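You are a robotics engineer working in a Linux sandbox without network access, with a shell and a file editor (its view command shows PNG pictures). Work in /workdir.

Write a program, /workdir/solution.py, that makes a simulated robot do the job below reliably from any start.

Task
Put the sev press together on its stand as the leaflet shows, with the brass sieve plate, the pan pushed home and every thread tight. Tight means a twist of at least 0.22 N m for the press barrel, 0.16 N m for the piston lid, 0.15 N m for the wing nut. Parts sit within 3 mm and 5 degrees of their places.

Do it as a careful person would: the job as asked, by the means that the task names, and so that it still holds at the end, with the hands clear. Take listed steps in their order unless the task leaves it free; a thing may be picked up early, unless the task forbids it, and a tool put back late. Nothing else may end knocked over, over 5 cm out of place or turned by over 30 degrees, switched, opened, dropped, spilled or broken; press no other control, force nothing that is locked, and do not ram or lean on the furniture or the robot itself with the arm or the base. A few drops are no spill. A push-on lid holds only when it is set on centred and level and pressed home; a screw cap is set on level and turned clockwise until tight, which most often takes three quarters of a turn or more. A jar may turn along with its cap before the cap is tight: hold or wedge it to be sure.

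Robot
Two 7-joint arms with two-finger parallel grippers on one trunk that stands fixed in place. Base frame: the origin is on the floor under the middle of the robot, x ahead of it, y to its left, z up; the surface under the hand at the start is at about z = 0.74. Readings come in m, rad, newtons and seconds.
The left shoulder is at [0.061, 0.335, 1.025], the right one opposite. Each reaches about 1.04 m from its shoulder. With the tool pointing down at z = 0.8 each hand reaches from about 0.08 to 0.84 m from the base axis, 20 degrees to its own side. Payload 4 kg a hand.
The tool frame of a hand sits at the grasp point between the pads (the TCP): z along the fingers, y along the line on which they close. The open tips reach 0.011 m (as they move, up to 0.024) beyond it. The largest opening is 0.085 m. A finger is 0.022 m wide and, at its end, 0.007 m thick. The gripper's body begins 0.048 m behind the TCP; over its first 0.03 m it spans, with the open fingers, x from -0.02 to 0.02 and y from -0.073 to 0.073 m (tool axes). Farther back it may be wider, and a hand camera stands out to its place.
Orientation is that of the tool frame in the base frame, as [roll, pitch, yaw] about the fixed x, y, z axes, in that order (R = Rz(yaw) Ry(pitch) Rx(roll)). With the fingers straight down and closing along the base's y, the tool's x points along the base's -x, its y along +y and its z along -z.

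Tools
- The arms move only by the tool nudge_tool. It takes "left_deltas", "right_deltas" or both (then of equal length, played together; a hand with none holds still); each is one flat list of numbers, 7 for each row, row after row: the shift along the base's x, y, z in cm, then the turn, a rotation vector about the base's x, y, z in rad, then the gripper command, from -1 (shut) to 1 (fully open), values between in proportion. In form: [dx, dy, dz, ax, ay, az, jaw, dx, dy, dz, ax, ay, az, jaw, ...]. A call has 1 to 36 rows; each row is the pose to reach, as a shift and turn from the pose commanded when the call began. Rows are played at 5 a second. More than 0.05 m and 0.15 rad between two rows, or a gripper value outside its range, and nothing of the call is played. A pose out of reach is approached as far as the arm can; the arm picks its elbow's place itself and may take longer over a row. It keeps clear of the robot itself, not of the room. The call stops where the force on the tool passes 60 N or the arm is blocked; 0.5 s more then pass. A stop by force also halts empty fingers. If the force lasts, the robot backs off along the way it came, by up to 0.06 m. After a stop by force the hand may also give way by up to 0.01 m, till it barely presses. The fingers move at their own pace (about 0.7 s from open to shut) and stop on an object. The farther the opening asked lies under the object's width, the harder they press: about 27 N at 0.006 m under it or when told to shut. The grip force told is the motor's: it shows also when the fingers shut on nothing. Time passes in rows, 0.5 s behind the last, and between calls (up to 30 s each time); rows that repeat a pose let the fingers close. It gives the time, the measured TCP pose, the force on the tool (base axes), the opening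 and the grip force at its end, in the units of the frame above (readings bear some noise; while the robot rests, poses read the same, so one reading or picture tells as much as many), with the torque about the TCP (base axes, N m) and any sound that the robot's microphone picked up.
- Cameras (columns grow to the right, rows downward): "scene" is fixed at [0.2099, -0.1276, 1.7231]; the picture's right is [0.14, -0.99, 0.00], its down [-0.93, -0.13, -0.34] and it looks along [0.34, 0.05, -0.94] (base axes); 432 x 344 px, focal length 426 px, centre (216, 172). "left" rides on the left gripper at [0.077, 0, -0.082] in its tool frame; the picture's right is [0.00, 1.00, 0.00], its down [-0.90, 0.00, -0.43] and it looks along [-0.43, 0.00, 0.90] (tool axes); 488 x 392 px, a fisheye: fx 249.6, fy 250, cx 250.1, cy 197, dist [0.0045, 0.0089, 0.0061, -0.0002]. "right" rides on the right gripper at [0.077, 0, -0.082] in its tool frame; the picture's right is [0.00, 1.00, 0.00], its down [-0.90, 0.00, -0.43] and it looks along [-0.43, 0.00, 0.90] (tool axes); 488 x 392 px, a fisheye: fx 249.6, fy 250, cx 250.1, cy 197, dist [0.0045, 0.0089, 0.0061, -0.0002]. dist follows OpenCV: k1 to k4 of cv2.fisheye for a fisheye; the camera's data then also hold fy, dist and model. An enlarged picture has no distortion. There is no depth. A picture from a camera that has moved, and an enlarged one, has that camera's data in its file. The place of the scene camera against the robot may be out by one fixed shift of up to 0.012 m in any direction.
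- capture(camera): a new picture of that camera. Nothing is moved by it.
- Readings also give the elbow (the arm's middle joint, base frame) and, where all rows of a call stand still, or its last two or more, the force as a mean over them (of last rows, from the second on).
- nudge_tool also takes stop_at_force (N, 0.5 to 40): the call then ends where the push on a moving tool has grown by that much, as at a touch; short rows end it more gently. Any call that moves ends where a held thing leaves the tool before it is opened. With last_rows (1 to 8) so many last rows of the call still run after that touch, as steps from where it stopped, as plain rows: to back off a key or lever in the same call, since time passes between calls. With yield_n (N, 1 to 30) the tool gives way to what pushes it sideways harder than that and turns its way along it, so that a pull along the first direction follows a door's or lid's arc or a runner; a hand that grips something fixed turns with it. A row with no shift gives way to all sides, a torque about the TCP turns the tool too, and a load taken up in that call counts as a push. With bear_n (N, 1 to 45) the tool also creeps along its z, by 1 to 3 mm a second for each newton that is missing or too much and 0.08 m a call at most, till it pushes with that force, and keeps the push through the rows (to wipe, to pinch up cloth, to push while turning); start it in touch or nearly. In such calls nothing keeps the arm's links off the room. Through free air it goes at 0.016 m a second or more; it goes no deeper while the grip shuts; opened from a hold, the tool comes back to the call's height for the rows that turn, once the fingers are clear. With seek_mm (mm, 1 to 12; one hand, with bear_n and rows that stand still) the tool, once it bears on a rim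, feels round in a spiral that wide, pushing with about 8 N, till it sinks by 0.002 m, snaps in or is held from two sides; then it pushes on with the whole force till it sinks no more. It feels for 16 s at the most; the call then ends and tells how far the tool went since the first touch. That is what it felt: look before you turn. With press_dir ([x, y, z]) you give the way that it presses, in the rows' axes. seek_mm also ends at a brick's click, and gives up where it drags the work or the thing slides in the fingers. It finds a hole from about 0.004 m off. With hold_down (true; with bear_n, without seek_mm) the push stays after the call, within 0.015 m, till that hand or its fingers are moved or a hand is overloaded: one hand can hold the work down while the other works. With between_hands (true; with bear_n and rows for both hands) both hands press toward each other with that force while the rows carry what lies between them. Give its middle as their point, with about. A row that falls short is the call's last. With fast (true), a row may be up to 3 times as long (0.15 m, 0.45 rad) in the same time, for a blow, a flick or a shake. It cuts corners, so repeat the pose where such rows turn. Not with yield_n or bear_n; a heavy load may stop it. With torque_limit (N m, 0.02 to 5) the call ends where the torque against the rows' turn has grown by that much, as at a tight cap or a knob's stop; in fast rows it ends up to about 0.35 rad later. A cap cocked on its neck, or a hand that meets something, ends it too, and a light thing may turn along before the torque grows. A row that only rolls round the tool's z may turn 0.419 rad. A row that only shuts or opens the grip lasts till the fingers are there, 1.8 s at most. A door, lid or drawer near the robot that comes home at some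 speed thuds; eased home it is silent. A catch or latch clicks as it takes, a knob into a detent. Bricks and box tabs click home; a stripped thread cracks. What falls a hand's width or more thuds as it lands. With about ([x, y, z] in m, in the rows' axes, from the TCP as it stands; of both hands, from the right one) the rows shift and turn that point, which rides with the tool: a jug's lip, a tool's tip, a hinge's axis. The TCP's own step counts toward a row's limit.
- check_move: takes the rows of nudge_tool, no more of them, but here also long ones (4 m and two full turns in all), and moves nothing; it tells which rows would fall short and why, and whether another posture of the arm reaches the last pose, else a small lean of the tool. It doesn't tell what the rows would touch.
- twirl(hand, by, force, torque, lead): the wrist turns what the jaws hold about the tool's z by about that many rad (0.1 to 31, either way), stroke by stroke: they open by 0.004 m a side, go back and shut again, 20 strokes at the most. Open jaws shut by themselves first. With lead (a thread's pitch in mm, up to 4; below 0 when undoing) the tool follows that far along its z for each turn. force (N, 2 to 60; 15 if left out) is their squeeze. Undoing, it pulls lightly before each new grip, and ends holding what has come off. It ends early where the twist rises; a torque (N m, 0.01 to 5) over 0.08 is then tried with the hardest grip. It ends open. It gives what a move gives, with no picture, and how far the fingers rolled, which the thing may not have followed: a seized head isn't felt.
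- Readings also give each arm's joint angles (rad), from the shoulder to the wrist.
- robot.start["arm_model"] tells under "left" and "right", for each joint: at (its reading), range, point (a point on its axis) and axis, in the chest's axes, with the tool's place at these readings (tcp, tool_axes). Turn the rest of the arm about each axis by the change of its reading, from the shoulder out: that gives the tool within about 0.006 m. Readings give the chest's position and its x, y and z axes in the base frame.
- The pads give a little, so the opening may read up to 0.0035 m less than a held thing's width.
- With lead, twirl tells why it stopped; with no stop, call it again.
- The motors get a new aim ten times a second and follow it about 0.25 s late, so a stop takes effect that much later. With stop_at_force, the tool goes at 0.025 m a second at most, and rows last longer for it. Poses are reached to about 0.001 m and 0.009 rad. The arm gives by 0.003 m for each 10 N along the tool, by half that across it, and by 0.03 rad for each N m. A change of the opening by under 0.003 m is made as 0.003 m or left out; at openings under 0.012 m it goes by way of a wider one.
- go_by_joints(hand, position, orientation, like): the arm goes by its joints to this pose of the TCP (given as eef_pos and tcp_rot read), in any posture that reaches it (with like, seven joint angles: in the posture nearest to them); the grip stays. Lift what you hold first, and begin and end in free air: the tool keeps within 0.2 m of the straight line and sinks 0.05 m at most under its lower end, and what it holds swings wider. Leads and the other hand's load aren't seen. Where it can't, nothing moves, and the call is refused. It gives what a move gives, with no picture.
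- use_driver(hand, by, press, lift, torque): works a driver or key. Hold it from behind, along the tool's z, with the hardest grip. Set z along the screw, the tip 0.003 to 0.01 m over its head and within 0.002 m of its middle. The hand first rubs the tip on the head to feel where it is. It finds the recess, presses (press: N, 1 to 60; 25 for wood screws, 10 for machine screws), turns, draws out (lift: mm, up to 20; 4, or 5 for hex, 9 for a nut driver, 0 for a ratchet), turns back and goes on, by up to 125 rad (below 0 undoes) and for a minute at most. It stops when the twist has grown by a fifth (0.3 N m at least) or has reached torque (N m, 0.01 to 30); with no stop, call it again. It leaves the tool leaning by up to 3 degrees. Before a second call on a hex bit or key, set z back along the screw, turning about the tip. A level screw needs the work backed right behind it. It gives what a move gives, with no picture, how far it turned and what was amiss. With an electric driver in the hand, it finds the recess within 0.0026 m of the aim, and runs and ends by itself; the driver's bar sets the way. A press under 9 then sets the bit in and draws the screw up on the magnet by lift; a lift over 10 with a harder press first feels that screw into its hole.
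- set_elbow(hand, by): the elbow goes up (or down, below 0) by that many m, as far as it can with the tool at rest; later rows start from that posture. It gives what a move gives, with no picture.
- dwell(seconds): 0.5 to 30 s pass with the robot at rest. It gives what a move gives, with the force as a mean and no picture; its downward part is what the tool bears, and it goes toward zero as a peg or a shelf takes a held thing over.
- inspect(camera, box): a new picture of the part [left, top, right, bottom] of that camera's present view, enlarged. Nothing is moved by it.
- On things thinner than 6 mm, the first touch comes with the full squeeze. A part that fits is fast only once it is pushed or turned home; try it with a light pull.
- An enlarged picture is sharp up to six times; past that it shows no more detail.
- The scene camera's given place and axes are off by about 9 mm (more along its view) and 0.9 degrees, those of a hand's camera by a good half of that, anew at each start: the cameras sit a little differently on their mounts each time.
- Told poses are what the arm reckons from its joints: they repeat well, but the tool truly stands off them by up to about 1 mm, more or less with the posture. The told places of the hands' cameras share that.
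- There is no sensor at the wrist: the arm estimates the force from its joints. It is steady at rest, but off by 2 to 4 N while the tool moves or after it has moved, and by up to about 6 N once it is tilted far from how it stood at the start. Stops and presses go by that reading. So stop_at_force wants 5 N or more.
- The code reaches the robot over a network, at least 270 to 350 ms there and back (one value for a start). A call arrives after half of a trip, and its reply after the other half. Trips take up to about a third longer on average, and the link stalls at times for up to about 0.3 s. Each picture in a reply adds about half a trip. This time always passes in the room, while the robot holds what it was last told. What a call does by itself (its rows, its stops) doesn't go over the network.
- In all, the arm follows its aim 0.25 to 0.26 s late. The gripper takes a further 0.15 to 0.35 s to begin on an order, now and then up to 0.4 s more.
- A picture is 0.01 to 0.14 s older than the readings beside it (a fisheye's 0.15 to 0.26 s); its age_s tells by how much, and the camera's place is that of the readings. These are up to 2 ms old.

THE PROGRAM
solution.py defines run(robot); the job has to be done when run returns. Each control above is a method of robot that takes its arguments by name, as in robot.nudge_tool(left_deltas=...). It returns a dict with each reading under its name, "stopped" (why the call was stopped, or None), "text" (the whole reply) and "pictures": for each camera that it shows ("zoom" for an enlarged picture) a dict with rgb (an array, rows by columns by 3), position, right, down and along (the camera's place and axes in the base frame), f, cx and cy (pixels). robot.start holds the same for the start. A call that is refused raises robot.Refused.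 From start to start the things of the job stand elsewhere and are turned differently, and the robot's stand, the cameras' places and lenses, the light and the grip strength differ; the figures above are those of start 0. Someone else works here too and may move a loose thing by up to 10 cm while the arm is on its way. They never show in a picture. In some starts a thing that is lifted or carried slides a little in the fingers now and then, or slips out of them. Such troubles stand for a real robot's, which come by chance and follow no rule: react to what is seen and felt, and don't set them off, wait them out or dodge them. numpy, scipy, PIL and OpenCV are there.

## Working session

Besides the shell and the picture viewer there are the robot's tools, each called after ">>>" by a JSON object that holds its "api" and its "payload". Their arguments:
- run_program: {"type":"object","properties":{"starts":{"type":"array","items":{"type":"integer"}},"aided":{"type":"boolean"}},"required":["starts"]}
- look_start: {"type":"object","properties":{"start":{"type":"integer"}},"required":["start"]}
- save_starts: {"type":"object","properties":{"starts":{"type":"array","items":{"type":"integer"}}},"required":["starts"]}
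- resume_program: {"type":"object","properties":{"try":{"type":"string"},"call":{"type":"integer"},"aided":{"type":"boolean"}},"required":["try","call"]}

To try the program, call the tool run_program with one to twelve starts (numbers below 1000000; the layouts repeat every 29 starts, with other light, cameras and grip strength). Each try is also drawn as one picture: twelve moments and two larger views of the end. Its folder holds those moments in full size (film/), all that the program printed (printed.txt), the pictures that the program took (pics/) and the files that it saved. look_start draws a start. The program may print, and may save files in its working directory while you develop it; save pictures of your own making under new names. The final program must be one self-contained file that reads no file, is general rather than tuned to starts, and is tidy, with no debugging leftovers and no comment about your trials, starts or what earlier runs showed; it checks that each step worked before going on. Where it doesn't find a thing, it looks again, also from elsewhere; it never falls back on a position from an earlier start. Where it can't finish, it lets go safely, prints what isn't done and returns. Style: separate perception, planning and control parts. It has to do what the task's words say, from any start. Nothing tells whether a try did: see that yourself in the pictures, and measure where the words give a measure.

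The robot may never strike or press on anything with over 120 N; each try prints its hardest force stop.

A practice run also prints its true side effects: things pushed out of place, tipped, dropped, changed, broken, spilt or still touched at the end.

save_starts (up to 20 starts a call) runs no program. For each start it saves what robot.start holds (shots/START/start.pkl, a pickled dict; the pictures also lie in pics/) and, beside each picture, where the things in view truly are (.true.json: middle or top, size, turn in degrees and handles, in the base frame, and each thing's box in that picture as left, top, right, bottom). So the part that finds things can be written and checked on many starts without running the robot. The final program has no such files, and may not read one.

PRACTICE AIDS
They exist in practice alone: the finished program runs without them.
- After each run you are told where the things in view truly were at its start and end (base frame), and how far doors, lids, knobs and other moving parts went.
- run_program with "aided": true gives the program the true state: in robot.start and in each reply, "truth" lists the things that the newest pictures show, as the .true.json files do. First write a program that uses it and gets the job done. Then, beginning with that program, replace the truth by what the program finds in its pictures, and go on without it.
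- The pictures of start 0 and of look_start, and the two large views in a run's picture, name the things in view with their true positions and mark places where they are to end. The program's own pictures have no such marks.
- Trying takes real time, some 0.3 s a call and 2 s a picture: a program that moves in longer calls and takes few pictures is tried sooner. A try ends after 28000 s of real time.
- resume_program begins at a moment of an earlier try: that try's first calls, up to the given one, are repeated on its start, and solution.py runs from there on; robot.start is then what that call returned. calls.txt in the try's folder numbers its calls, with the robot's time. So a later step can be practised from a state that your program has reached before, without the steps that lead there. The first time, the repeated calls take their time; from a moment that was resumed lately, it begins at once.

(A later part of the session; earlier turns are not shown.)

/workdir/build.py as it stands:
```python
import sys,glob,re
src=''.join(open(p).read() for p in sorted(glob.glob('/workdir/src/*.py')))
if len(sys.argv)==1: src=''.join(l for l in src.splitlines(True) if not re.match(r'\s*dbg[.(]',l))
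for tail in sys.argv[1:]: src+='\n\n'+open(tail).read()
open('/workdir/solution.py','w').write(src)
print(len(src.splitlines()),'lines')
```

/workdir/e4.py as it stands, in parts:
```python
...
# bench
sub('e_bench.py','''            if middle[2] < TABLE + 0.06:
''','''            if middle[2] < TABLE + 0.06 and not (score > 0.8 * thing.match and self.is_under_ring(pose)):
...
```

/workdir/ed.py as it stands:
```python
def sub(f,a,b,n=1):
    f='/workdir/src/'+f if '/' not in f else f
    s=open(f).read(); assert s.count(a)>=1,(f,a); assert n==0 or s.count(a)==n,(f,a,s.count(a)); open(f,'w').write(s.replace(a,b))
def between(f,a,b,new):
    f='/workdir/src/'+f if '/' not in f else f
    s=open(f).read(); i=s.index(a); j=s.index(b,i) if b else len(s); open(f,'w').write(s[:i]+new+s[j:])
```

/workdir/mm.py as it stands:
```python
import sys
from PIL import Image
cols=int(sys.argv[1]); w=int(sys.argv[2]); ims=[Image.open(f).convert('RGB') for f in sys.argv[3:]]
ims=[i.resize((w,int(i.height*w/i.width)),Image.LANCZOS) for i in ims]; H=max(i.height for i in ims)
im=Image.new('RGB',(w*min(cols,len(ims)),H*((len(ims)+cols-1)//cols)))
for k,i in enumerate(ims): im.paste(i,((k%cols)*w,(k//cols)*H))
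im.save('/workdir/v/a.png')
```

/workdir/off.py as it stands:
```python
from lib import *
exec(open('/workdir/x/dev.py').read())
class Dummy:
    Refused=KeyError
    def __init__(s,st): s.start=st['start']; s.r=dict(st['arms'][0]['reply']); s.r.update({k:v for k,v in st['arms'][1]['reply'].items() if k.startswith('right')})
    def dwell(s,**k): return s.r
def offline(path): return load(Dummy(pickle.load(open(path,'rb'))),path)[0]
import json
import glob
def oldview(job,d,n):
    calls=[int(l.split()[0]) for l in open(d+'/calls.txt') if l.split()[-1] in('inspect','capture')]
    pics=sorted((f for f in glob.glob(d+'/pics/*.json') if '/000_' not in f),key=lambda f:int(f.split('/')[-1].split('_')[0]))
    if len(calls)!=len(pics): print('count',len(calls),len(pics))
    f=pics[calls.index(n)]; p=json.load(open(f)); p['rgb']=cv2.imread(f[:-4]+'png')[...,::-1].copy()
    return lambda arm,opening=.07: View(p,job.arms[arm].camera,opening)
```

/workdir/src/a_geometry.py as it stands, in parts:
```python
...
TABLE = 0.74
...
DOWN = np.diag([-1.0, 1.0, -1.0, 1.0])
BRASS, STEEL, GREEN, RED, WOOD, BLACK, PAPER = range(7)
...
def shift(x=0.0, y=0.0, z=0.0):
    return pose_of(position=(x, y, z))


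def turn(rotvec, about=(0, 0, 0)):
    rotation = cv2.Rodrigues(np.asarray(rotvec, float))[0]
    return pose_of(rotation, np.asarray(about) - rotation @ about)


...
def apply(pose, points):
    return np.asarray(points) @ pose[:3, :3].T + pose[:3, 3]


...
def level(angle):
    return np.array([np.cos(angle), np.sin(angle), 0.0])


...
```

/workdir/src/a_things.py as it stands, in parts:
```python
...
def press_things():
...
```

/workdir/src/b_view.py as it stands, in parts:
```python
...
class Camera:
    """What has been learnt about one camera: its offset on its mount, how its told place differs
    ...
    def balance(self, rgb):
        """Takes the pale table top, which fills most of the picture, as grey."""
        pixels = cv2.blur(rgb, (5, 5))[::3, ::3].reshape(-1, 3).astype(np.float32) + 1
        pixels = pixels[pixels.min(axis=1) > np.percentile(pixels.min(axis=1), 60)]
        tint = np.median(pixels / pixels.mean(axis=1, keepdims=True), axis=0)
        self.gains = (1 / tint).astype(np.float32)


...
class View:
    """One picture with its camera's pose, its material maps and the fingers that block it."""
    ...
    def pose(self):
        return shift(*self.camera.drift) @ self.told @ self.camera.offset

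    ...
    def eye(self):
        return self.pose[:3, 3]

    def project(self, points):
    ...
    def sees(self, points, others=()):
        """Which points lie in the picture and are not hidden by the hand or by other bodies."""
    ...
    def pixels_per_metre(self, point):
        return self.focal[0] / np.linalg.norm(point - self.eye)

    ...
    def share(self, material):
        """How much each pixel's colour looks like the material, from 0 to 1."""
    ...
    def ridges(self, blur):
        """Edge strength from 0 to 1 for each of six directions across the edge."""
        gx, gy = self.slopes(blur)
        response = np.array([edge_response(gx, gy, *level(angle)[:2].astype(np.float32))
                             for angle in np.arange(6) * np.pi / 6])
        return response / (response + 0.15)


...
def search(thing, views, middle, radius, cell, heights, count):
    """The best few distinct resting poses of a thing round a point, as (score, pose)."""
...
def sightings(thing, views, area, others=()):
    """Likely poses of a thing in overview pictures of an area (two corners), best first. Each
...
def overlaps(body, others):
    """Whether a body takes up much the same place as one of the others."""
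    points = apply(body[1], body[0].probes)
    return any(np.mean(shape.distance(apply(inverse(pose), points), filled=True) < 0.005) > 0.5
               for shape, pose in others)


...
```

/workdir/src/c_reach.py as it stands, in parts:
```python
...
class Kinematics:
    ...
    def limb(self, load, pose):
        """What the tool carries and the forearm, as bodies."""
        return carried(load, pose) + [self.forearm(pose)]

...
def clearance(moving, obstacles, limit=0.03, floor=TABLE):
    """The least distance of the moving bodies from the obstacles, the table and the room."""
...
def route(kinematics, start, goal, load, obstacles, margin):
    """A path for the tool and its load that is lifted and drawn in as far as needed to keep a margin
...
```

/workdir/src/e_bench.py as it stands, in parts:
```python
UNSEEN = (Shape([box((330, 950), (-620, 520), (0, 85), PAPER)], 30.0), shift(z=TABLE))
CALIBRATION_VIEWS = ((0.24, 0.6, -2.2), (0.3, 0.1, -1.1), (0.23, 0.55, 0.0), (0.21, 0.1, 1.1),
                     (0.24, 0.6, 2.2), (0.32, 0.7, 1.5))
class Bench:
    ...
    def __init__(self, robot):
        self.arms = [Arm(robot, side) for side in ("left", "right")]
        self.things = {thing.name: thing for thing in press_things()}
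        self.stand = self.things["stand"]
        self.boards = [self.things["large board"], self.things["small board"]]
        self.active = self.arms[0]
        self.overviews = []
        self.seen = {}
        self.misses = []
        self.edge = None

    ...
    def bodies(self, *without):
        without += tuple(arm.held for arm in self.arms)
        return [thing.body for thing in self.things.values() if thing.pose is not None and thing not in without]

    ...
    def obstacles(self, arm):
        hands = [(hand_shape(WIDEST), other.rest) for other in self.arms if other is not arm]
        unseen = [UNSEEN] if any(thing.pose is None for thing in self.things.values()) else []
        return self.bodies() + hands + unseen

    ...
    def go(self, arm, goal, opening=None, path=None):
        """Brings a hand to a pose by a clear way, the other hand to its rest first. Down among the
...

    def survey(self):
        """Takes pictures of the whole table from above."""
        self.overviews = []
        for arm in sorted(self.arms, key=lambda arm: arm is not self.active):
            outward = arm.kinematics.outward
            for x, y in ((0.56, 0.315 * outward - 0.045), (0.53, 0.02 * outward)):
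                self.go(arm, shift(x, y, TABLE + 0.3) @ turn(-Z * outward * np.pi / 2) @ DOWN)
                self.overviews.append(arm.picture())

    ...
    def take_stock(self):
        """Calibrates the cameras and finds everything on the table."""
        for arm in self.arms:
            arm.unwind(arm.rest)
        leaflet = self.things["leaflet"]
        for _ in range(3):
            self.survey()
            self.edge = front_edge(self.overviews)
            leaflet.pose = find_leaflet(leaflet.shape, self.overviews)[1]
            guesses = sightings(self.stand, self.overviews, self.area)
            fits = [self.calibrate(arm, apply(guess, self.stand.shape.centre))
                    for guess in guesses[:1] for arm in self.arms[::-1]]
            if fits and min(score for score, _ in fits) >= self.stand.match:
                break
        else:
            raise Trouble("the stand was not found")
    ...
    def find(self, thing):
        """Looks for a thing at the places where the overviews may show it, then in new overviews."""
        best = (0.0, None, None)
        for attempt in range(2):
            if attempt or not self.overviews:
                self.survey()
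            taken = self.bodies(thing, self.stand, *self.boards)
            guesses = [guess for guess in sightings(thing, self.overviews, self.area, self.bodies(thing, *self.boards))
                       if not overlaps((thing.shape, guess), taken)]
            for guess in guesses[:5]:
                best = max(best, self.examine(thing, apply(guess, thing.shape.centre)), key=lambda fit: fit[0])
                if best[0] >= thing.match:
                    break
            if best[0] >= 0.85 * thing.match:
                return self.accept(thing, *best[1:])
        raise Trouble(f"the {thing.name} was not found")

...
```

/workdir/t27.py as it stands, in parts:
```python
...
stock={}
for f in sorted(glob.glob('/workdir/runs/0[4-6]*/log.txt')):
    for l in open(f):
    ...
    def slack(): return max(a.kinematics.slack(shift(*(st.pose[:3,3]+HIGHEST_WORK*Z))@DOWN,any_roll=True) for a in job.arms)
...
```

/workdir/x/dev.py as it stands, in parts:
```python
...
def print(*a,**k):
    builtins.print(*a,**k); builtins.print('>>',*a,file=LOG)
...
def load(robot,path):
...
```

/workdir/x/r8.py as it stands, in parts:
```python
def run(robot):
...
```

>>> {"api": "resume_program", "payload": {"try": "071_start121", "call": 300}}

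```text
start 121: the program ran to its end; ended at 943 s after 12 calls; force stops 0; side effects: press lid is still touched; picture: runs/083_start121/film.png
truly, at the start (base frame, m): press stand middle [0.586, -0.045, 0.777], turned -102.0 degrees; catch pan middle [0.661, 0.233, 0.771], turned -92.0 degrees; lugged cup middle [0.549, 0.221, 0.762], turned -92.0 degrees; brass sieve plate middle [0.604, 0.119, 0.759], turned -92.0 degrees; crank middle [0.461, -0.341, 0.759], turned 52.0 degrees; press barrel middle [0.62, -0.191, 0.775], turned -74.0 degrees; piston lid middle [0.721, -0.308, 0.779], turned -43.0 degrees; wing nut middle [0.568, -0.314, 0.757], turned 73.0 degrees; barrel board middle [0.606, -0.28, 0.748], turned -90.0 degrees; steel slot plate middle [0.679, 0.117, 0.759], turned -92.0 degrees; cup and plate board middle [0.616, 0.179, 0.749], turned -92.0 degrees; press leaflet middle [0.894, -0.048, 0.873], turned -88.0 degrees
truly, at the end (base frame, m): press stand middle [0.586, -0.045, 0.777], turned -102.0 degrees; catch pan middle [0.603, -0.05, 0.769], turned -102.0 degrees; lugged cup middle [0.613, -0.05, 0.808], turned -102.0 degrees; crank middle [0.461, -0.341, 0.759], turned 52.0 degrees; press barrel middle [0.613, -0.05, 0.844], turned -17.0 degrees; piston lid middle [0.489, 0.18, 1.067], turned -103.0 degrees; wing nut middle [0.569, -0.312, 0.757], turned 73.0 degrees; cup and plate board middle [0.616, 0.179, 0.749], turned -92.0 degrees; steel slot plate middle [0.679, 0.117, 0.759], turned -92.0 degrees; barrel board middle [0.606, -0.28, 0.748], turned -90.0 degrees
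5 unflip [ 0.42 -0.11  1.19] [ 0.07  1.08 -1.98  0.92 -2.38 -1.62  0.18] [0.43 0.32 1.23]
6 unflip [ 0.56 -0.22  1.45] [ 0.1   1.13 -2.09  0.93 -2.2  -0.6   0.09] [0.44 0.31 1.21]
7 unflip [ 0.67 -0.02  1.66] [ 0.04  1.02 -1.83  0.93 -2.4   0.57  0.02] [0.42 0.33 1.25]
8 unflip [ 0.51 -0.11  1.65] [ 0.02  0.89 -1.51  0.92 -1.58  0.76  0.09] [0.38 0.34 1.3 ]
9 unflip [ 0.5  -0.21  1.5 ] [ 0.05  0.75 -1.16  0.93 -1.08  0.77  0.58] [0.34 0.33 1.34]
10 unflip [ 0.5  -0.21  1.5 ] [ 0.33  0.57 -0.32  0.94 -1.69  1.09  0.65] [0.27 0.26 1.38]
 [ 0.473  0.302  0.175  1.452 -0.052  1.388 -0.298] [0.4699 0.1801 1.0608] 0.0587
```

```bash
cd /workdir && awk '{printf "%s:%s:%s ", $1,$2,substr($4,1,4); if (NR%14==0) print ""}' runs/071_start119/calls.txt | sed -n 38,52p | grep -o "[0-9]*:[0-9.]*:\(capt\|insp\)" | tr '\n' ' '; ls runs/071_start119/film; grep -n "def sightings" -A62 src/b_view.py
```

```text
520:1517.7:insp 525:1530.1:insp 528:1534.3:insp 532:1545.3:insp 534:1550.7:insp 537:1559.2:capt 539:1563.1:capt 543:1573.0:capt 546:1579.1:capt 548:1584.3:insp 552:1595.8:insp 556:1607.0:capt 558:1608.6:insp 568:1629.1:insp 573:1641.5:insp 576:1645.4:insp 580:1656.3:insp 582:1661.3:insp 585:1670.8:capt 587:1674.1:capt 591:1685.0:capt 593:1688.9:capt 595:1693.5:capt 597:1697.4:capt 600:1705.7:capt 602:1708.9:capt 605:1715.7:insp 609:1726.3:insp 611:1728.8:insp 614:1736.5:insp 616:1739.1:insp 619:1744.8:capt 621:1748.8:capt 624:1758.1:capt 626:1761.9:capt 628:1766.5:capt 630:1770.3:capt 633:1780.2:capt 635:1783.5:capt 637:1787.3:insp 640:1795.3:insp 644:1805.7:capt 646:1807.3:insp 651:1821.8:insp 653:1824.0:insp 659:1834.0:insp 661:1838.5:insp 00_0s.png
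01_60s.png
02_109s.png
03_185s.png
04_328s.png
05_513s.png
06_715s.png
07_977s.png
08_1220s.png
09_1512s.png
10_1868s.png
11_2198s.png
337:def sightings(thing, views, area, others=()):
338-    """Likely poses of a thing in overview pictures of an area (two corners), best first. Each
339-    square of the area is searched in the two views that show it best, past the other bodies."""
340-    cell = float(np.clip(thing.shape.radius / 15, 0.002, 0.005))
341-    line = np.arange(-1, 1, 0.004 / (0.03 + thing.shape.radius)) * (0.03 + thing.shape.radius)
342-    patch = np.array(list(itertools.product(line, line, [0])))
343-    found = []
344-    for x, y in itertools.product(*(np.arange(low + 0.03, high + 0.03, 0.06) for low, high in zip(*area))):
345-        middle = np.array([x, y, TABLE + 0.015])
346-        ring = middle + 0.05 * np.array([level(angle) for angle in range(6)])
347-        ranked = sorted(views, key=lambda view: -view.sees(ring).sum() ** 2 * view.pixels_per_metre(middle))
348-        for view in ranked[:2 if thing.lift else 1]:
349-            pixels = view.project(middle + patch)[None]
350-            traces = sample(view.share(thing.colour), pixels) * sample(view.ridges(1.0).max(axis=0), pixels)
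351-            if view.sees(ring).sum() >= 3 and view.sees(middle + patch[traces[0] > 0.25], others).sum() >= 3:
352-                fits = search(thing, [view], middle, 0.032, cell, [thing.lift / 2], 1)
353-                found += [fit for fit in fits if share_in_sight((thing.shape, fit[1]), view, others) > 0.5]
354-    kept = []
355-    for _, pose in sorted(found, key=lambda entry: -entry[0]):
356-        centre = apply(pose, thing.shape.centre)
357-        if all(np.linalg.norm(centre - apply(other, thing.shape.centre)) > 0.03 for other in kept):
358-            kept.append(pose)
359-    return kept
360-
361-
362-def laid_flat(thing, pose):
363-    """The pose turned about the thing's middle into the nearest way in which it rests flat."""
364-    if thing.folds:
365-        ups = [twin[2, :3] for rest, _ in thing.rests for twin in thing.twins(rest)]
366-    else:
367-        ups = [turn(Z * (heading(pose[2]) - heading(rest[2])))[:3, :3] @ rest[2, :3] for rest, _ in thing.rests]
368-    tilt = min((swing(pose[:3, :3] @ up, Z) for up in ups), key=np.linalg.norm)
369-    return turn(tilt, apply(pose, thing.shape.centre)) @ pose
370-
371-
372-def polish(thing, views, pose, others=(), reaches=(2.5, 1.5, 1.2)):
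373-    """Refines a pose, taking it as flat unless a tilt fits clearly better; gives (agreement, pose)."""
374-    width = 0.7 * MM + thing.shape.radius / 150
375-    free = refine(thing.shape, pose, views, reaches, others, LOOSE if thing.lift else RESTING)
376-    fits = [(agreement(thing.shape, free, views, others, width), free)]
377-    for start in (pose, free) if thing.lift else ():
378-        flat = laid_flat(thing, start)
379-        if np.linalg.norm(rotvec_between(start, flat)) < 0.12:
380-            flat = refine(thing.shape, flat, views, reaches, others, FLAT)
381-            fits.append((agreement(thing.shape, flat, views, others, width) + 0.03, flat))
382-    return max(fits, key=lambda fit: fit[0])
383-
384-
385-def recognise(thing, views, middle, others=(), radius=0.016):
386-    """The pose near a point that fits close views best, as (agreement, pose)."""
387-    cell = float(np.clip(thing.shape.radius / 20, 0.0015, 0.005))
388-    heights = np.linspace(0, thing.lift, 1 + round(thing.lift / 0.005))
389-    reaches = (3 * cell / MM, 2 * cell / MM, 2.5, 1.5, 1.2)
390-    poses = [pose for _, pose in search(thing, views, middle, radius, cell, heights, 6 if thing.lift else 2)]
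391-    if thing.lift:
392-        poses += [tipped(thing, views, pose, cell) for pose in poses]
393-    best = best_fit(thing, views, poses, others, reaches)
394-    if thing.lift and len(views) > 1 and best[0] < 1.1 * thing.match:
395-        centre = apply(best[1], thing.shape.centre)
396-        poses = [turn(0.17 * level(k * np.pi / 3), centre) @ best[1] for k in range(6)]
397-        best = max(best, best_fit(thing, views, poses, others, (4, 2.5, 1.5, 1.2)), key=lambda fit: fit[0])
398-    return best
399-
```

```bash
cd /workdir && cat > pc.py <<'E'
import sys,glob,subprocess
d='/workdir/runs/'+sys.argv[1]
calls=[int(l.split()[0]) for l in open(d+'/calls.txt') if l.split()[-1] in('inspect','capture')]
pics=sorted((f for f in glob.glob(d+'/pics/*.png') if '/000_' not in f),key=lambda f:int(f.split('/')[-1].split('_')[0]))
assert len(calls)==len(pics),(len(calls),len(pics))
subprocess.run(['python','mm.py',sys.argv[2],sys.argv[3]]+[pics[calls.index(int(n))] for n in sys.argv[4:]])
E
python pc.py 071_start119 4 330 582 585 587 591 593 605 609 611 614 616 619 626 633 635 637 640
```

```text
(no output)
```

View /workdir/v/a.png

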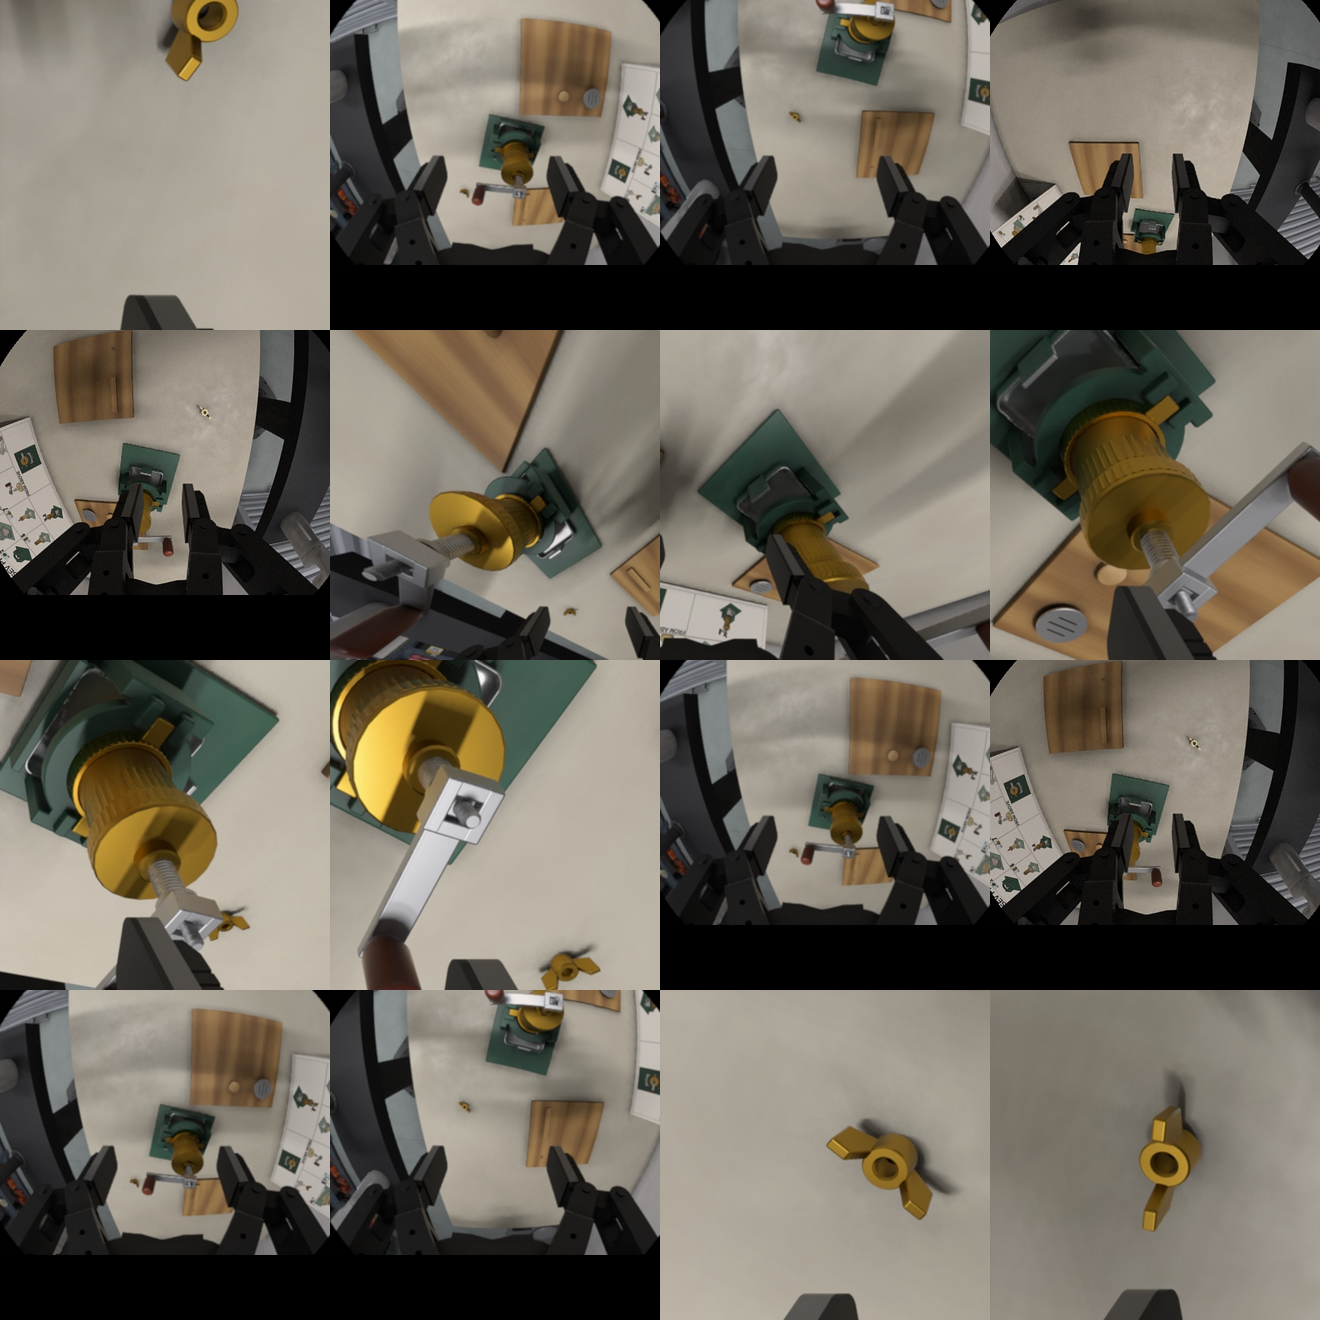

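```bash
cd /workdir && sed -n 1,175p src/b_view.py
```

```text
# ======================================================================================
# Perception
# ======================================================================================

LOOSE = (0.01, 0.01, 0.01, 0.3, 0.3, 0.3)
FLAT = (0.01, 0.01, 0.01, 0.003, 0.003, 0.2)
RESTING = (0.01, 0.01, 0.001, 0.01, 0.01, 0.2)
STILL = (0.001, 0.001, 0.0003, 0.003, 0.003, 0.01)


class Camera:
    """What has been learnt about one camera: its offset on its mount, how its told place differs
    from what the tool's readings give, and its colour cast."""

    def __init__(self):
        self.offset = np.eye(4)
        self.drift = np.zeros(3)
        self.count = 0
        self.gains = np.ones(3, np.float32)

    def compare(self, picture, tool):
        self.count += 1
        self.drift += (apply(tool, MOUNT[:3, 3]) - picture["position"] - self.drift) / self.count

    def balance(self, rgb):
        """Takes the pale table top, which fills most of the picture, as grey."""
        pixels = cv2.blur(rgb, (5, 5))[::3, ::3].reshape(-1, 3).astype(np.float32) + 1
        pixels = pixels[pixels.min(axis=1) > np.percentile(pixels.min(axis=1), 60)]
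        tint = np.median(pixels / pixels.mean(axis=1, keepdims=True), axis=0)
        self.gains = (1 / tint).astype(np.float32)


def ramp(values, low, high):
    return np.clip((values - low) / (high - low), 0, 1)


class View:
    """One picture with its camera's pose, its material maps and the fingers that block it."""

    def __init__(self, picture, camera, opening=None):
        axes = np.column_stack([picture[name] for name in ("right", "down", "along")])
        self.told = pose_of(Rotation.from_matrix(axes).as_matrix(), picture["position"])
        self.camera = camera
        self.blockers = [] if opening is None else [(finger_shape(opening), self.tool)]
        self.focal = np.array([picture["f"], picture.get("fy", picture["f"])])
        self.middle = np.array([picture["cx"], picture["cy"]]) - 0.5
        self.lens = picture["dist"] if picture.get("model") == "fisheye" else None
        self.raw = picture["rgb"]
        self.size = np.array(self.raw.shape[1::-1])

    @property
    def rgb(self):
        return self.raw.astype(np.float32) / 255 * self.camera.gains

    @property
    def pose(self):
        return shift(*self.camera.drift) @ self.told @ self.camera.offset

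    @property
    def tool(self):
        """The tool's pose when the picture was taken; it is steadier than the readings."""
        return shift(*self.camera.drift) @ self.told @ inverse(MOUNT)

    @property
    def eye(self):
        return self.pose[:3, 3]

    def project(self, points):
        local = apply(inverse(self.pose), points)
        if self.lens is None:
            return local[..., :2] / np.maximum(local[..., 2:], 1e-3) * self.focal + self.middle
        spread = np.linalg.norm(local[..., :2], axis=-1, keepdims=True)
        angle = np.arctan2(spread, local[..., 2:])
        bent = angle * (1 + sum(k * angle ** (2 * n + 2) for n, k in enumerate(self.lens)))
        return unit(local[..., :2]) * bent * self.focal + self.middle

    def inside(self, pixels, margin=3):
        within = np.all((pixels >= margin) & (pixels <= self.size - 1 - margin), axis=-1)
        if self.lens is not None:
            within &= np.linalg.norm(pixels - self.size / 2, axis=-1) < 0.54 * self.size[0]
        return within

    def sees(self, points, others=()):
        """Which points lie in the picture and are not hidden by the hand or by other bodies."""
        visible = self.inside(self.project(points))
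        for shape, pose in self.blockers + list(others):
            back = inverse(pose)
            eye = apply(back, self.eye)
            rays = apply(back, points[visible]) - eye
            depth = np.linalg.norm(rays, axis=1)
            visible[visible] = shape.entry(eye, rays / depth[:, None]) > depth - 1.5 * MM
        return visible

    def pixels_per_metre(self, point):
        return self.focal[0] / np.linalg.norm(point - self.eye)

    def share(self, material):
        """How much each pixel's colour looks like the material, from 0 to 1."""
        red, green, blue = cv2.split(cv2.GaussianBlur(self.rgb, (0, 0), 0.8) + 0.02)
        yellow = (green - blue) / (green + blue)
        warm = (red - green) / (red + green)
        if material == BRASS:
            matt = ramp(yellow, 0.26, 0.38) * ramp(warm, 0.42, 0.34)
            shine = ramp(yellow, 0.05, 0.10) * ramp(warm, 0.055, 0.03) * ramp(green, 0.7, 0.85)
            return np.maximum(matt, shine) * ramp(warm, -0.08, -0.04)
        if material == GREEN:
            return ramp(-warm, 0.06, 0.13) * ramp(yellow, -0.03, 0.02)
        if material == RED:
            return ramp(warm - yellow, 0.06, 0.13) * ramp(warm, 0.1, 0.16)
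        if material == WOOD:
            return ramp(yellow, 0.05, 0.10) * ramp(yellow, 0.38, 0.26) * ramp(warm, 0.03, 0.08)
        if material == BLACK:
            return ramp(red + green + blue, 0.9, 0.6) * ramp(np.hypot(yellow, warm), 0.25, 0.15)
        return ramp(np.hypot(yellow, warm), 0.12, 0.07)

    @functools.lru_cache(maxsize=10)
    def slopes(self, blur):
        """Brightness and colour gradients at a blur, relative to the local brightness."""
        mix = np.array([[0.3, 0.55, 0.15], [1.2, -1.2, 0], [0.5, 0.7, -1.2]], np.float32)
        image = cv2.GaussianBlur(self.rgb @ mix.T, (0, 0), blur)
        light = cv2.GaussianBlur(image[..., 0], (0, 0), 2 * blur)[..., None] + 0.1
        gain = 2.5 * math.hypot(blur, 1.0) / 8 / light
        return [cv2.Sobel(image, -1, *order) * gain for order in ((1, 0), (0, 1))]

    @functools.lru_cache(maxsize=8)
    def ridges(self, blur):
        """Edge strength from 0 to 1 for each of six directions across the edge."""
        gx, gy = self.slopes(blur)
        response = np.array([edge_response(gx, gy, *level(angle)[:2].astype(np.float32))
                             for angle in np.arange(6) * np.pi / 6])
        return response / (response + 0.15)


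def blur_step(blur):
    """The nearest of a few blurs, so that the gradients can be used again."""
    return float(2 ** (np.round(2 * np.log2(max(blur, 1.0))) / 2))


def edge_response(gx, gy, nx, ny):
    """How much stronger the gradient is along the direction n than across it."""
    return np.sqrt(np.maximum(((gx * nx + gy * ny) ** 2 - (gy * nx - gx * ny) ** 2).sum(axis=-1), 0))


def sample(image, pixels):
    pixels = pixels.astype(np.float32)
    return cv2.remap(image, pixels[..., 0], pixels[..., 1], cv2.INTER_LINEAR,
                     borderMode=cv2.BORDER_REPLICATE)


@dataclass
class Matches:
    """Picture edges found beside a shape's edges: how far across each lies and how well it suits."""
    view: View
    edges: Edges
    local: np.ndarray
    across: np.ndarray
    offsets: np.ndarray
    strength: np.ndarray

    def residuals(self, pose, width):
        """Per sample: the remaining gap to the picture's edge, and the weight of that gap."""
        moved = apply(inverse(self.view.pose) @ pose, self.edges.points) - self.local
        gaps = self.offsets - np.sum(moved * self.across, axis=1, keepdims=True)
        likely = self.strength * np.exp(-0.5 * (gaps / width) ** 2)
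        total = likely.sum(axis=1)
        weight = total / (total + 0.15) * np.where(self.edges.contour, 1.0, 0.35)
        return (likely * gaps).sum(axis=1) / np.maximum(total, 1e-9), weight

    def jacobian(self, pose, pivot):
        """How the gaps close as the shape shifts and turns about a pivot (base axes)."""
        across = self.across @ self.view.pose[:3, :3].T
        return np.hstack([across, np.cross(apply(pose, self.edges.points) - pivot, across)])
```

```bash
cd /workdir && python build.py x/dev.py >/dev/null; cat > t30.py <<'E'
from off import *
d='/workdir/runs/071_start119'
calls=[int(l.split()[0]) for l in open(d+'/calls.txt') if l.split()[-1] in('inspect','capture')]
pics=sorted((f for f in glob.glob(d+'/pics/*.json') if '/000_' not in f),key=lambda f:int(f.split('/')[-1].split('_')[0]))
cams={}
def view(n):
    f=pics[calls.index(n)]; p=json.load(open(f)); p['rgb']=cv2.imread(f[:-4]+'png')[...,::-1].copy(); side='left' if 'left' in f else 'right'
    if side not in cams: cams[side]=Camera(); cams[side].balance(p['rgb'])
    return View(p,cams[side],.06 if side=='right' else .025)
T={t.name:t for t in press_things()}; nut=T['wing nut']
for ns in((585,587,591,593),(595,597,600,602),(619,621,624,626),(628,630,633,635)):
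    V=[view(n) for n in ns]
    print(ns,[apply(g,nut.shape.centre)[:2].round(3) for g in sightings(nut,V,((.3,-.3),(.5,.1)))])
v=view(640); print(v.eye+v.pose[:3,2]*(v.eye[2]-.75)/-v.pose[2,2])
c=v.eye+v.pose[:3,2]*(v.eye[2]-.75)/-v.pose[2,2]
for n in (585,587,591,593,633,635):
    v=view(n); u=v.project(c); x,y=u.astype(int); print(n,v.sees(c[None]),round(v.pixels_per_metre(c)),u.round())
    if v.sees(c[None])[0]:
        t=(v.share(BRASS)*v.ridges(1.).max(axis=0))[y-12:y+12,x-12:x+12]; print('  ',(t>.25).sum(),(t>.15).sum(),(v.share(BRASS)[y-12:y+12,x-12:x+12]>.5).sum(),t.max())
E
python t30.py; sed -n 290,336p src/b_view.py
```

```text
(585, 587, 591, 593) [array([ 0.44 , -0.032])]
(595, 597, 600, 602) []
(619, 621, 624, 626) [array([ 0.454, -0.03 ])]
(628, 630, 633, 635) [array([ 0.44 , -0.032])]
[ 0.4068 -0.1054  0.75  ]
585 [False] 413 [184. 304.]
587 [ True] 570 [179. 210.]
   0 0 0 0.0
591 [False] 480 [324. 265.]
593 [ True] 637 [334.  83.]
   0 0 0 0.0
633 [False] 413 [184. 304.]
635 [ True] 568 [179. 210.]
   0 0 0 0.0
        rates = np.stack([view.project(points[rows] + MM * axis) - pixels for axis in (X, Y, Z)], axis=1) / MM
        outward = (view.project(points[rows] + cell * across[rows]) - pixels).astype(np.float32)
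        places = (pixels[:, None] + offsets @ rates).astype(np.float32)
        ridges = view.ridges(blur)
        sector = np.round(np.arctan2(outward[:, 1], outward[:, 0]) * 6 / np.pi).astype(int) % 6
        column, row = np.moveaxis(np.clip(np.round(places), 0, view.size - 1).astype(int), -1, 0)
        inner, outer = (sample(view.share(material), places + side * outward[:, None]) for side in (-1, 1))
        scores[rows] = ridges[sector[:, None], row, column] * colour_step(material, inner, outer)
    return scores.reshape(len(poses), -1, len(offsets)).mean(axis=1), visible.reshape(len(poses), -1).mean(axis=1)


def best_places(shape, poses, views, offsets, cell):
    """Each pose at its best offset, as (score, pose), best first."""
    places, batch = [], 1 + 6000 // len(offsets)
    for first in range(0, len(poses), batch):
        some = poses[first:first + batch]
        scans = [scan(view, shape, some, offsets, cell) for view in views]
        totals = sum(scores for scores, _ in scans) / (sum(seen for _, seen in scans)[:, None] + 0.15)
        places += [(float(total.max()), shift(*offsets[total.argmax()]) @ pose) for total, pose in zip(totals, some)]
    return sorted(places, key=lambda place: -place[0])


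def grid(radius, cell, heights=None):
    line = np.arange(-int(radius / cell), int(radius / cell) + 1) * cell
    return np.array(list(itertools.product(line, line, line if heights is None else heights)))


def search(thing, views, middle, radius, cell, heights, count):
    """The best few distinct resting poses of a thing round a point, as (score, pose)."""
    poses = []
    for rest, turns in thing.rests:
        steps = max(1, int(turns * thing.shape.radius * 2 * np.pi / (3 * cell))) if turns else 1
        poses += [shift(*middle[:2], TABLE) @ turn(Z * 2 * np.pi * turns * k / steps) @ rest for k in range(steps)]
    found = []
    for score, pose in best_places(thing.shape, poses, views, grid(radius, cell, heights), cell):
        if len(found) < count and all(thing.turn_between(pose, other) > 0.45 for _, other in found):
            found.append((score, pose))
    return found


def tipped(thing, views, pose, cell):
    """The best pose among those tipped a little from the given one."""
    centre = apply(pose, thing.shape.centre)
    poses = [turn(rotvec, centre) @ pose for rotvec in grid(0.35, 0.17, (-0.12, 0, 0.12))]
    return best_places(thing.shape, poses, views, grid(3.5 * cell, cell), cell)[0][1]
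```

```bash
cd /workdir && cat > t31.py <<'E'
exec(open('t30.py').read().split('for ns in')[0])
c=np.array([.44,-.032,.75]); ims=[]
for n in (585,587,591,593,595,597,600,602,619,621,624,626,628,630,633,635):
    v=view(n); u=v.project(c); x,y=u.astype(int); ring=c+.05*np.array([level(a) for a in range(6)])
    s=f'{n} ring {v.sees(ring).sum()} ppm {v.pixels_per_metre(c):.0f}'
    if v.sees(c[None])[0]:
        t=(v.share(BRASS)*v.ridges(1.).max(axis=0))[y-16:y+16,x-16:x+16]; s+=f' {(t>.25).sum()} {(t>.15).sum()} {(v.share(BRASS)[y-16:y+16,x-16:x+16]>.5).sum()} {t.max():.2f} '
        f=search(nut,[v],np.r_[c[:2],.755],.032,.002,[.01],1)[0]; s+=f'{f[0]:.2f} {apply(f[1],nut.shape.centre).round(3)}'
        ims.append(np.vstack([v.raw[y-16:y+16,x-16:x+16],np.repeat((255*t)[...,None],3,2).astype(np.uint8)]))
    print(s)
cv2.imwrite('v/a.png',cv2.resize(np.hstack(ims),None,fx=3,fy=3,interpolation=cv2.INTER_NEAREST)[...,::-1])
print(cams['left'].gains,cams['right'].gains)
E
python t31.py
```

```text
585 ring 0 ppm 460
587 ring 6 ppm 622 14 29 13 0.66 0.13 [ 0.44  -0.032  0.76 ]
591 ring 4 ppm 444 0 0 0 0.00 0.09 [ 0.43  -0.064  0.76 ]
593 ring 6 ppm 644 0 0 0 0.05 0.08 [ 0.456 -0.046  0.76 ]
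595 ring 4 ppm 443 0 0 0 0.00 0.09 [ 0.422 -0.06   0.76 ]
597 ring 6 ppm 643 0 0 0 0.00 0.08 [ 0.456 -0.046  0.76 ]
600 ring 0 ppm 460
602 ring 6 ppm 622 10 19 9 0.53 0.11 [ 0.452 -0.034  0.758]
619 ring 0 ppm 460
621 ring 6 ppm 620 18 32 12 0.69 0.13 [ 0.454 -0.03   0.76 ]
624 ring 4 ppm 444 0 0 0 0.00 0.09 [ 0.426 -0.062  0.76 ]
626 ring 6 ppm 642 0 0 0 0.00 0.08 [ 0.456 -0.044  0.76 ]
628 ring 4 ppm 444 0 0 0 0.00 0.09 [ 0.424 -0.06   0.76 ]
630 ring 6 ppm 644 0 0 0 0.06 0.08 [ 0.454 -0.046  0.76 ]
633 ring 0 ppm 459
635 ring 6 ppm 621 22 34 19 0.73 0.14 [ 0.448 -0.02   0.76 ]
[0.9526 0.9893 1.0644] [0.9341 0.9903 1.0884]
```

View /workdir/v/a.png

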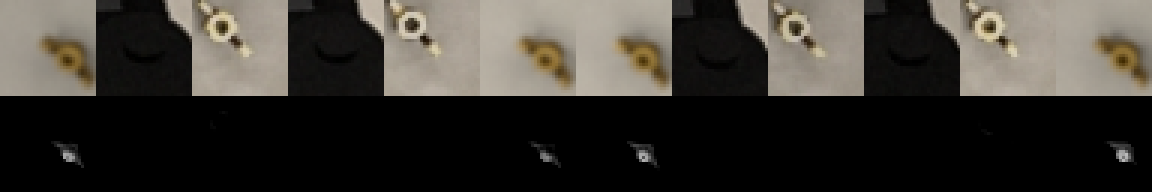

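```bash
cd /workdir && python - <<'E'
from ed import *
sub('e_bench.py','''    def survey(self):
        """Takes pictures of the whole table from above."""
        self.overviews = []
''','''    def survey(self, elsewhere=False):
        """Takes pictures of the whole table from above, from the usual places or from others."""
        self.overviews = []
        ahead, aside = next(self.survey_shifts) if elsewhere else (0, 0)
''')
sub('e_bench.py','''                self.go(arm, shift(x, y, TABLE + 0.3) @ turn(-Z * outward * np.pi / 2) @ DOWN)
''','''                place = shift(x + ahead, y + aside * outward, TABLE + 0.3)
                self.go(arm, place @ turn(-Z * outward * np.pi / 2) @ DOWN)
''')
sub('e_bench.py','''        for _ in range(3):
            self.survey()
''','''        for attempt in range(3):
            self.survey(elsewhere=attempt > 0)
''')
sub('e_bench.py','''        for attempt in range(2):
            if attempt or not self.overviews:
                self.survey()
            taken = self.bodies(thing, self.stand, *self.boards)
            guesses = [guess for guess in sightings(thing, self.overviews, self.area, self.bodies(thing, *self.boards))
                       if not overlaps((thing.shape, guess), taken)]
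''','''        for again in (False, True):
            if again or not self.overviews:
                self.survey(elsewhere=again)
            taken = self.bodies(thing, self.stand, *self.boards)
            guesses = sightings(thing, self.overviews, self.area, self.bodies(thing, *self.boards), faint=again)
            guesses = [guess for guess in guesses if not overlaps((thing.shape, guess), taken)]
''')
sub('e_bench.py','''        self.overviews = []
        self.seen = {}
''','''        self.overviews = []
        self.survey_shifts = itertools.cycle(SURVEY_SHIFTS)
        self.seen = {}
''')
sub('e_bench.py','CALIBRATION_VIEWS = ','SURVEY_SHIFTS = ((-0.1, 0.08), (0.0, -0.06), (-0.12, -0.04), (0.05, 0.09))\nCALIBRATION_VIEWS = ')
sub('b_view.py','''def sightings(thing, views, area, others=()):
    """Likely poses of a thing in overview pictures of an area (two corners), best first. Each
    square of the area is searched in the two views that show it best, past the other bodies."""
''','''def sightings(thing, views, area, others=(), faint=False):
    """Likely poses of a thing in overview pictures of an area (two corners), best first. Each
    square of the area with traces of the thing's colour is searched in the two views that show it
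    best, past the other bodies."""
    least = 0.12 if faint else 0.25
''')
sub('b_view.py','patch[traces[0] > 0.25]','patch[traces[0] > least]')
E
python build.py x/dev.py; cat > t31.py <<'E'
exec(open('t30.py').read().split('for ns in')[0])
for ns in((585,587,591,593),(595,597,600,602),(619,621,624,626),(628,630,633,635)):
    V=[view(n) for n in ns]
    print(ns,[apply(g,nut.shape.centre)[:2].round(3) for g in sightings(nut,V,((.3,-.6),(.92,.48)),faint=True)])
job=offline('/workdir/runs/069_start108/83.pkl')
for arm in job.arms:
    o=arm.kinematics.outward
    for a,b in ((0,0),)+SURVEY_SHIFTS:
        P=[shift(x+a,y+b*o,TABLE+.3)@turn(-Z*o*np.pi/2)@DOWN for x,y in((0.56, 0.315*o-0.045),(0.53,0.02*o))]
        print(arm.side,a,b,arm.kinematics.slack(P).round(3),[round(clearance(arm.kinematics.limb(arm.load,p),job.obstacles(arm),.1),3) for p in P],[route(arm.kinematics,arm.rest,p,arm.load,job.obstacles(arm),.02) is not None for p in P])
E
python t31.py
```

```text
2661 lines
(585, 587, 591, 593) [array([0.56 , 0.168]), array([0.596, 0.226]), array([0.614, 0.302]), array([0.568, 0.132]), array([0.65, 0.17]), array([0.598, 0.14 ]), array([ 0.44 , -0.032])]
(595, 597, 600, 602) [array([0.56 , 0.168]), array([0.65, 0.17]), array([0.596, 0.234]), array([0.562, 0.132]), array([0.612, 0.3  ]), array([0.616, 0.134]), array([ 0.454, -0.032])]
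(619, 621, 624, 626) [array([0.56 , 0.168]), array([0.58, 0.2 ]), array([0.598, 0.244]), array([0.558, 0.134]), array([0.65 , 0.168]), array([0.636, 0.118]), array([0.608, 0.302]), array([ 0.454, -0.03 ]), array([0.594, 0.122])]
(628, 630, 633, 635) [array([0.562, 0.132]), array([0.572, 0.19 ]), array([0.612, 0.302]), array([0.65 , 0.168]), array([0.602, 0.262]), array([0.598, 0.14 ]), array([ 0.44 , -0.032]), array([0.542, 0.178])]
left 0 0 [0.051 0.04 ] [0.1, 0.1] [True, True]
left -0.1 0.08 [0.062 0.057] [np.float64(0.07), 0.1] [True, True]
left 0.0 -0.06 [0.049 0.03 ] [0.1, 0.1] [True, True]
left -0.12 -0.04 [0.063 0.034] [0.1, 0.1] [True, True]
left 0.05 0.09 [0.042 0.039] [np.float64(0.06), 0.1] [True, True]
right 0 0 [0.051 0.04 ] [0.1, 0.1] [True, True]
right -0.1 0.08 [0.061 0.057] [0.1, 0.1] [True, True]
right 0.0 -0.06 [0.051 0.03 ] [0.1, 0.1] [True, True]
right -0.12 -0.04 [0.064 0.034] [0.1, 0.1] [True, True]
right 0.05 0.09 [0.04  0.039] [0.1, 0.1] [True, True]
```

```bash
cd /workdir && python build.py && python lint.py; cp solution.py final_084.py; rm -rf bak_084; cp -r src bak_084
```

```text
2554 lines
```

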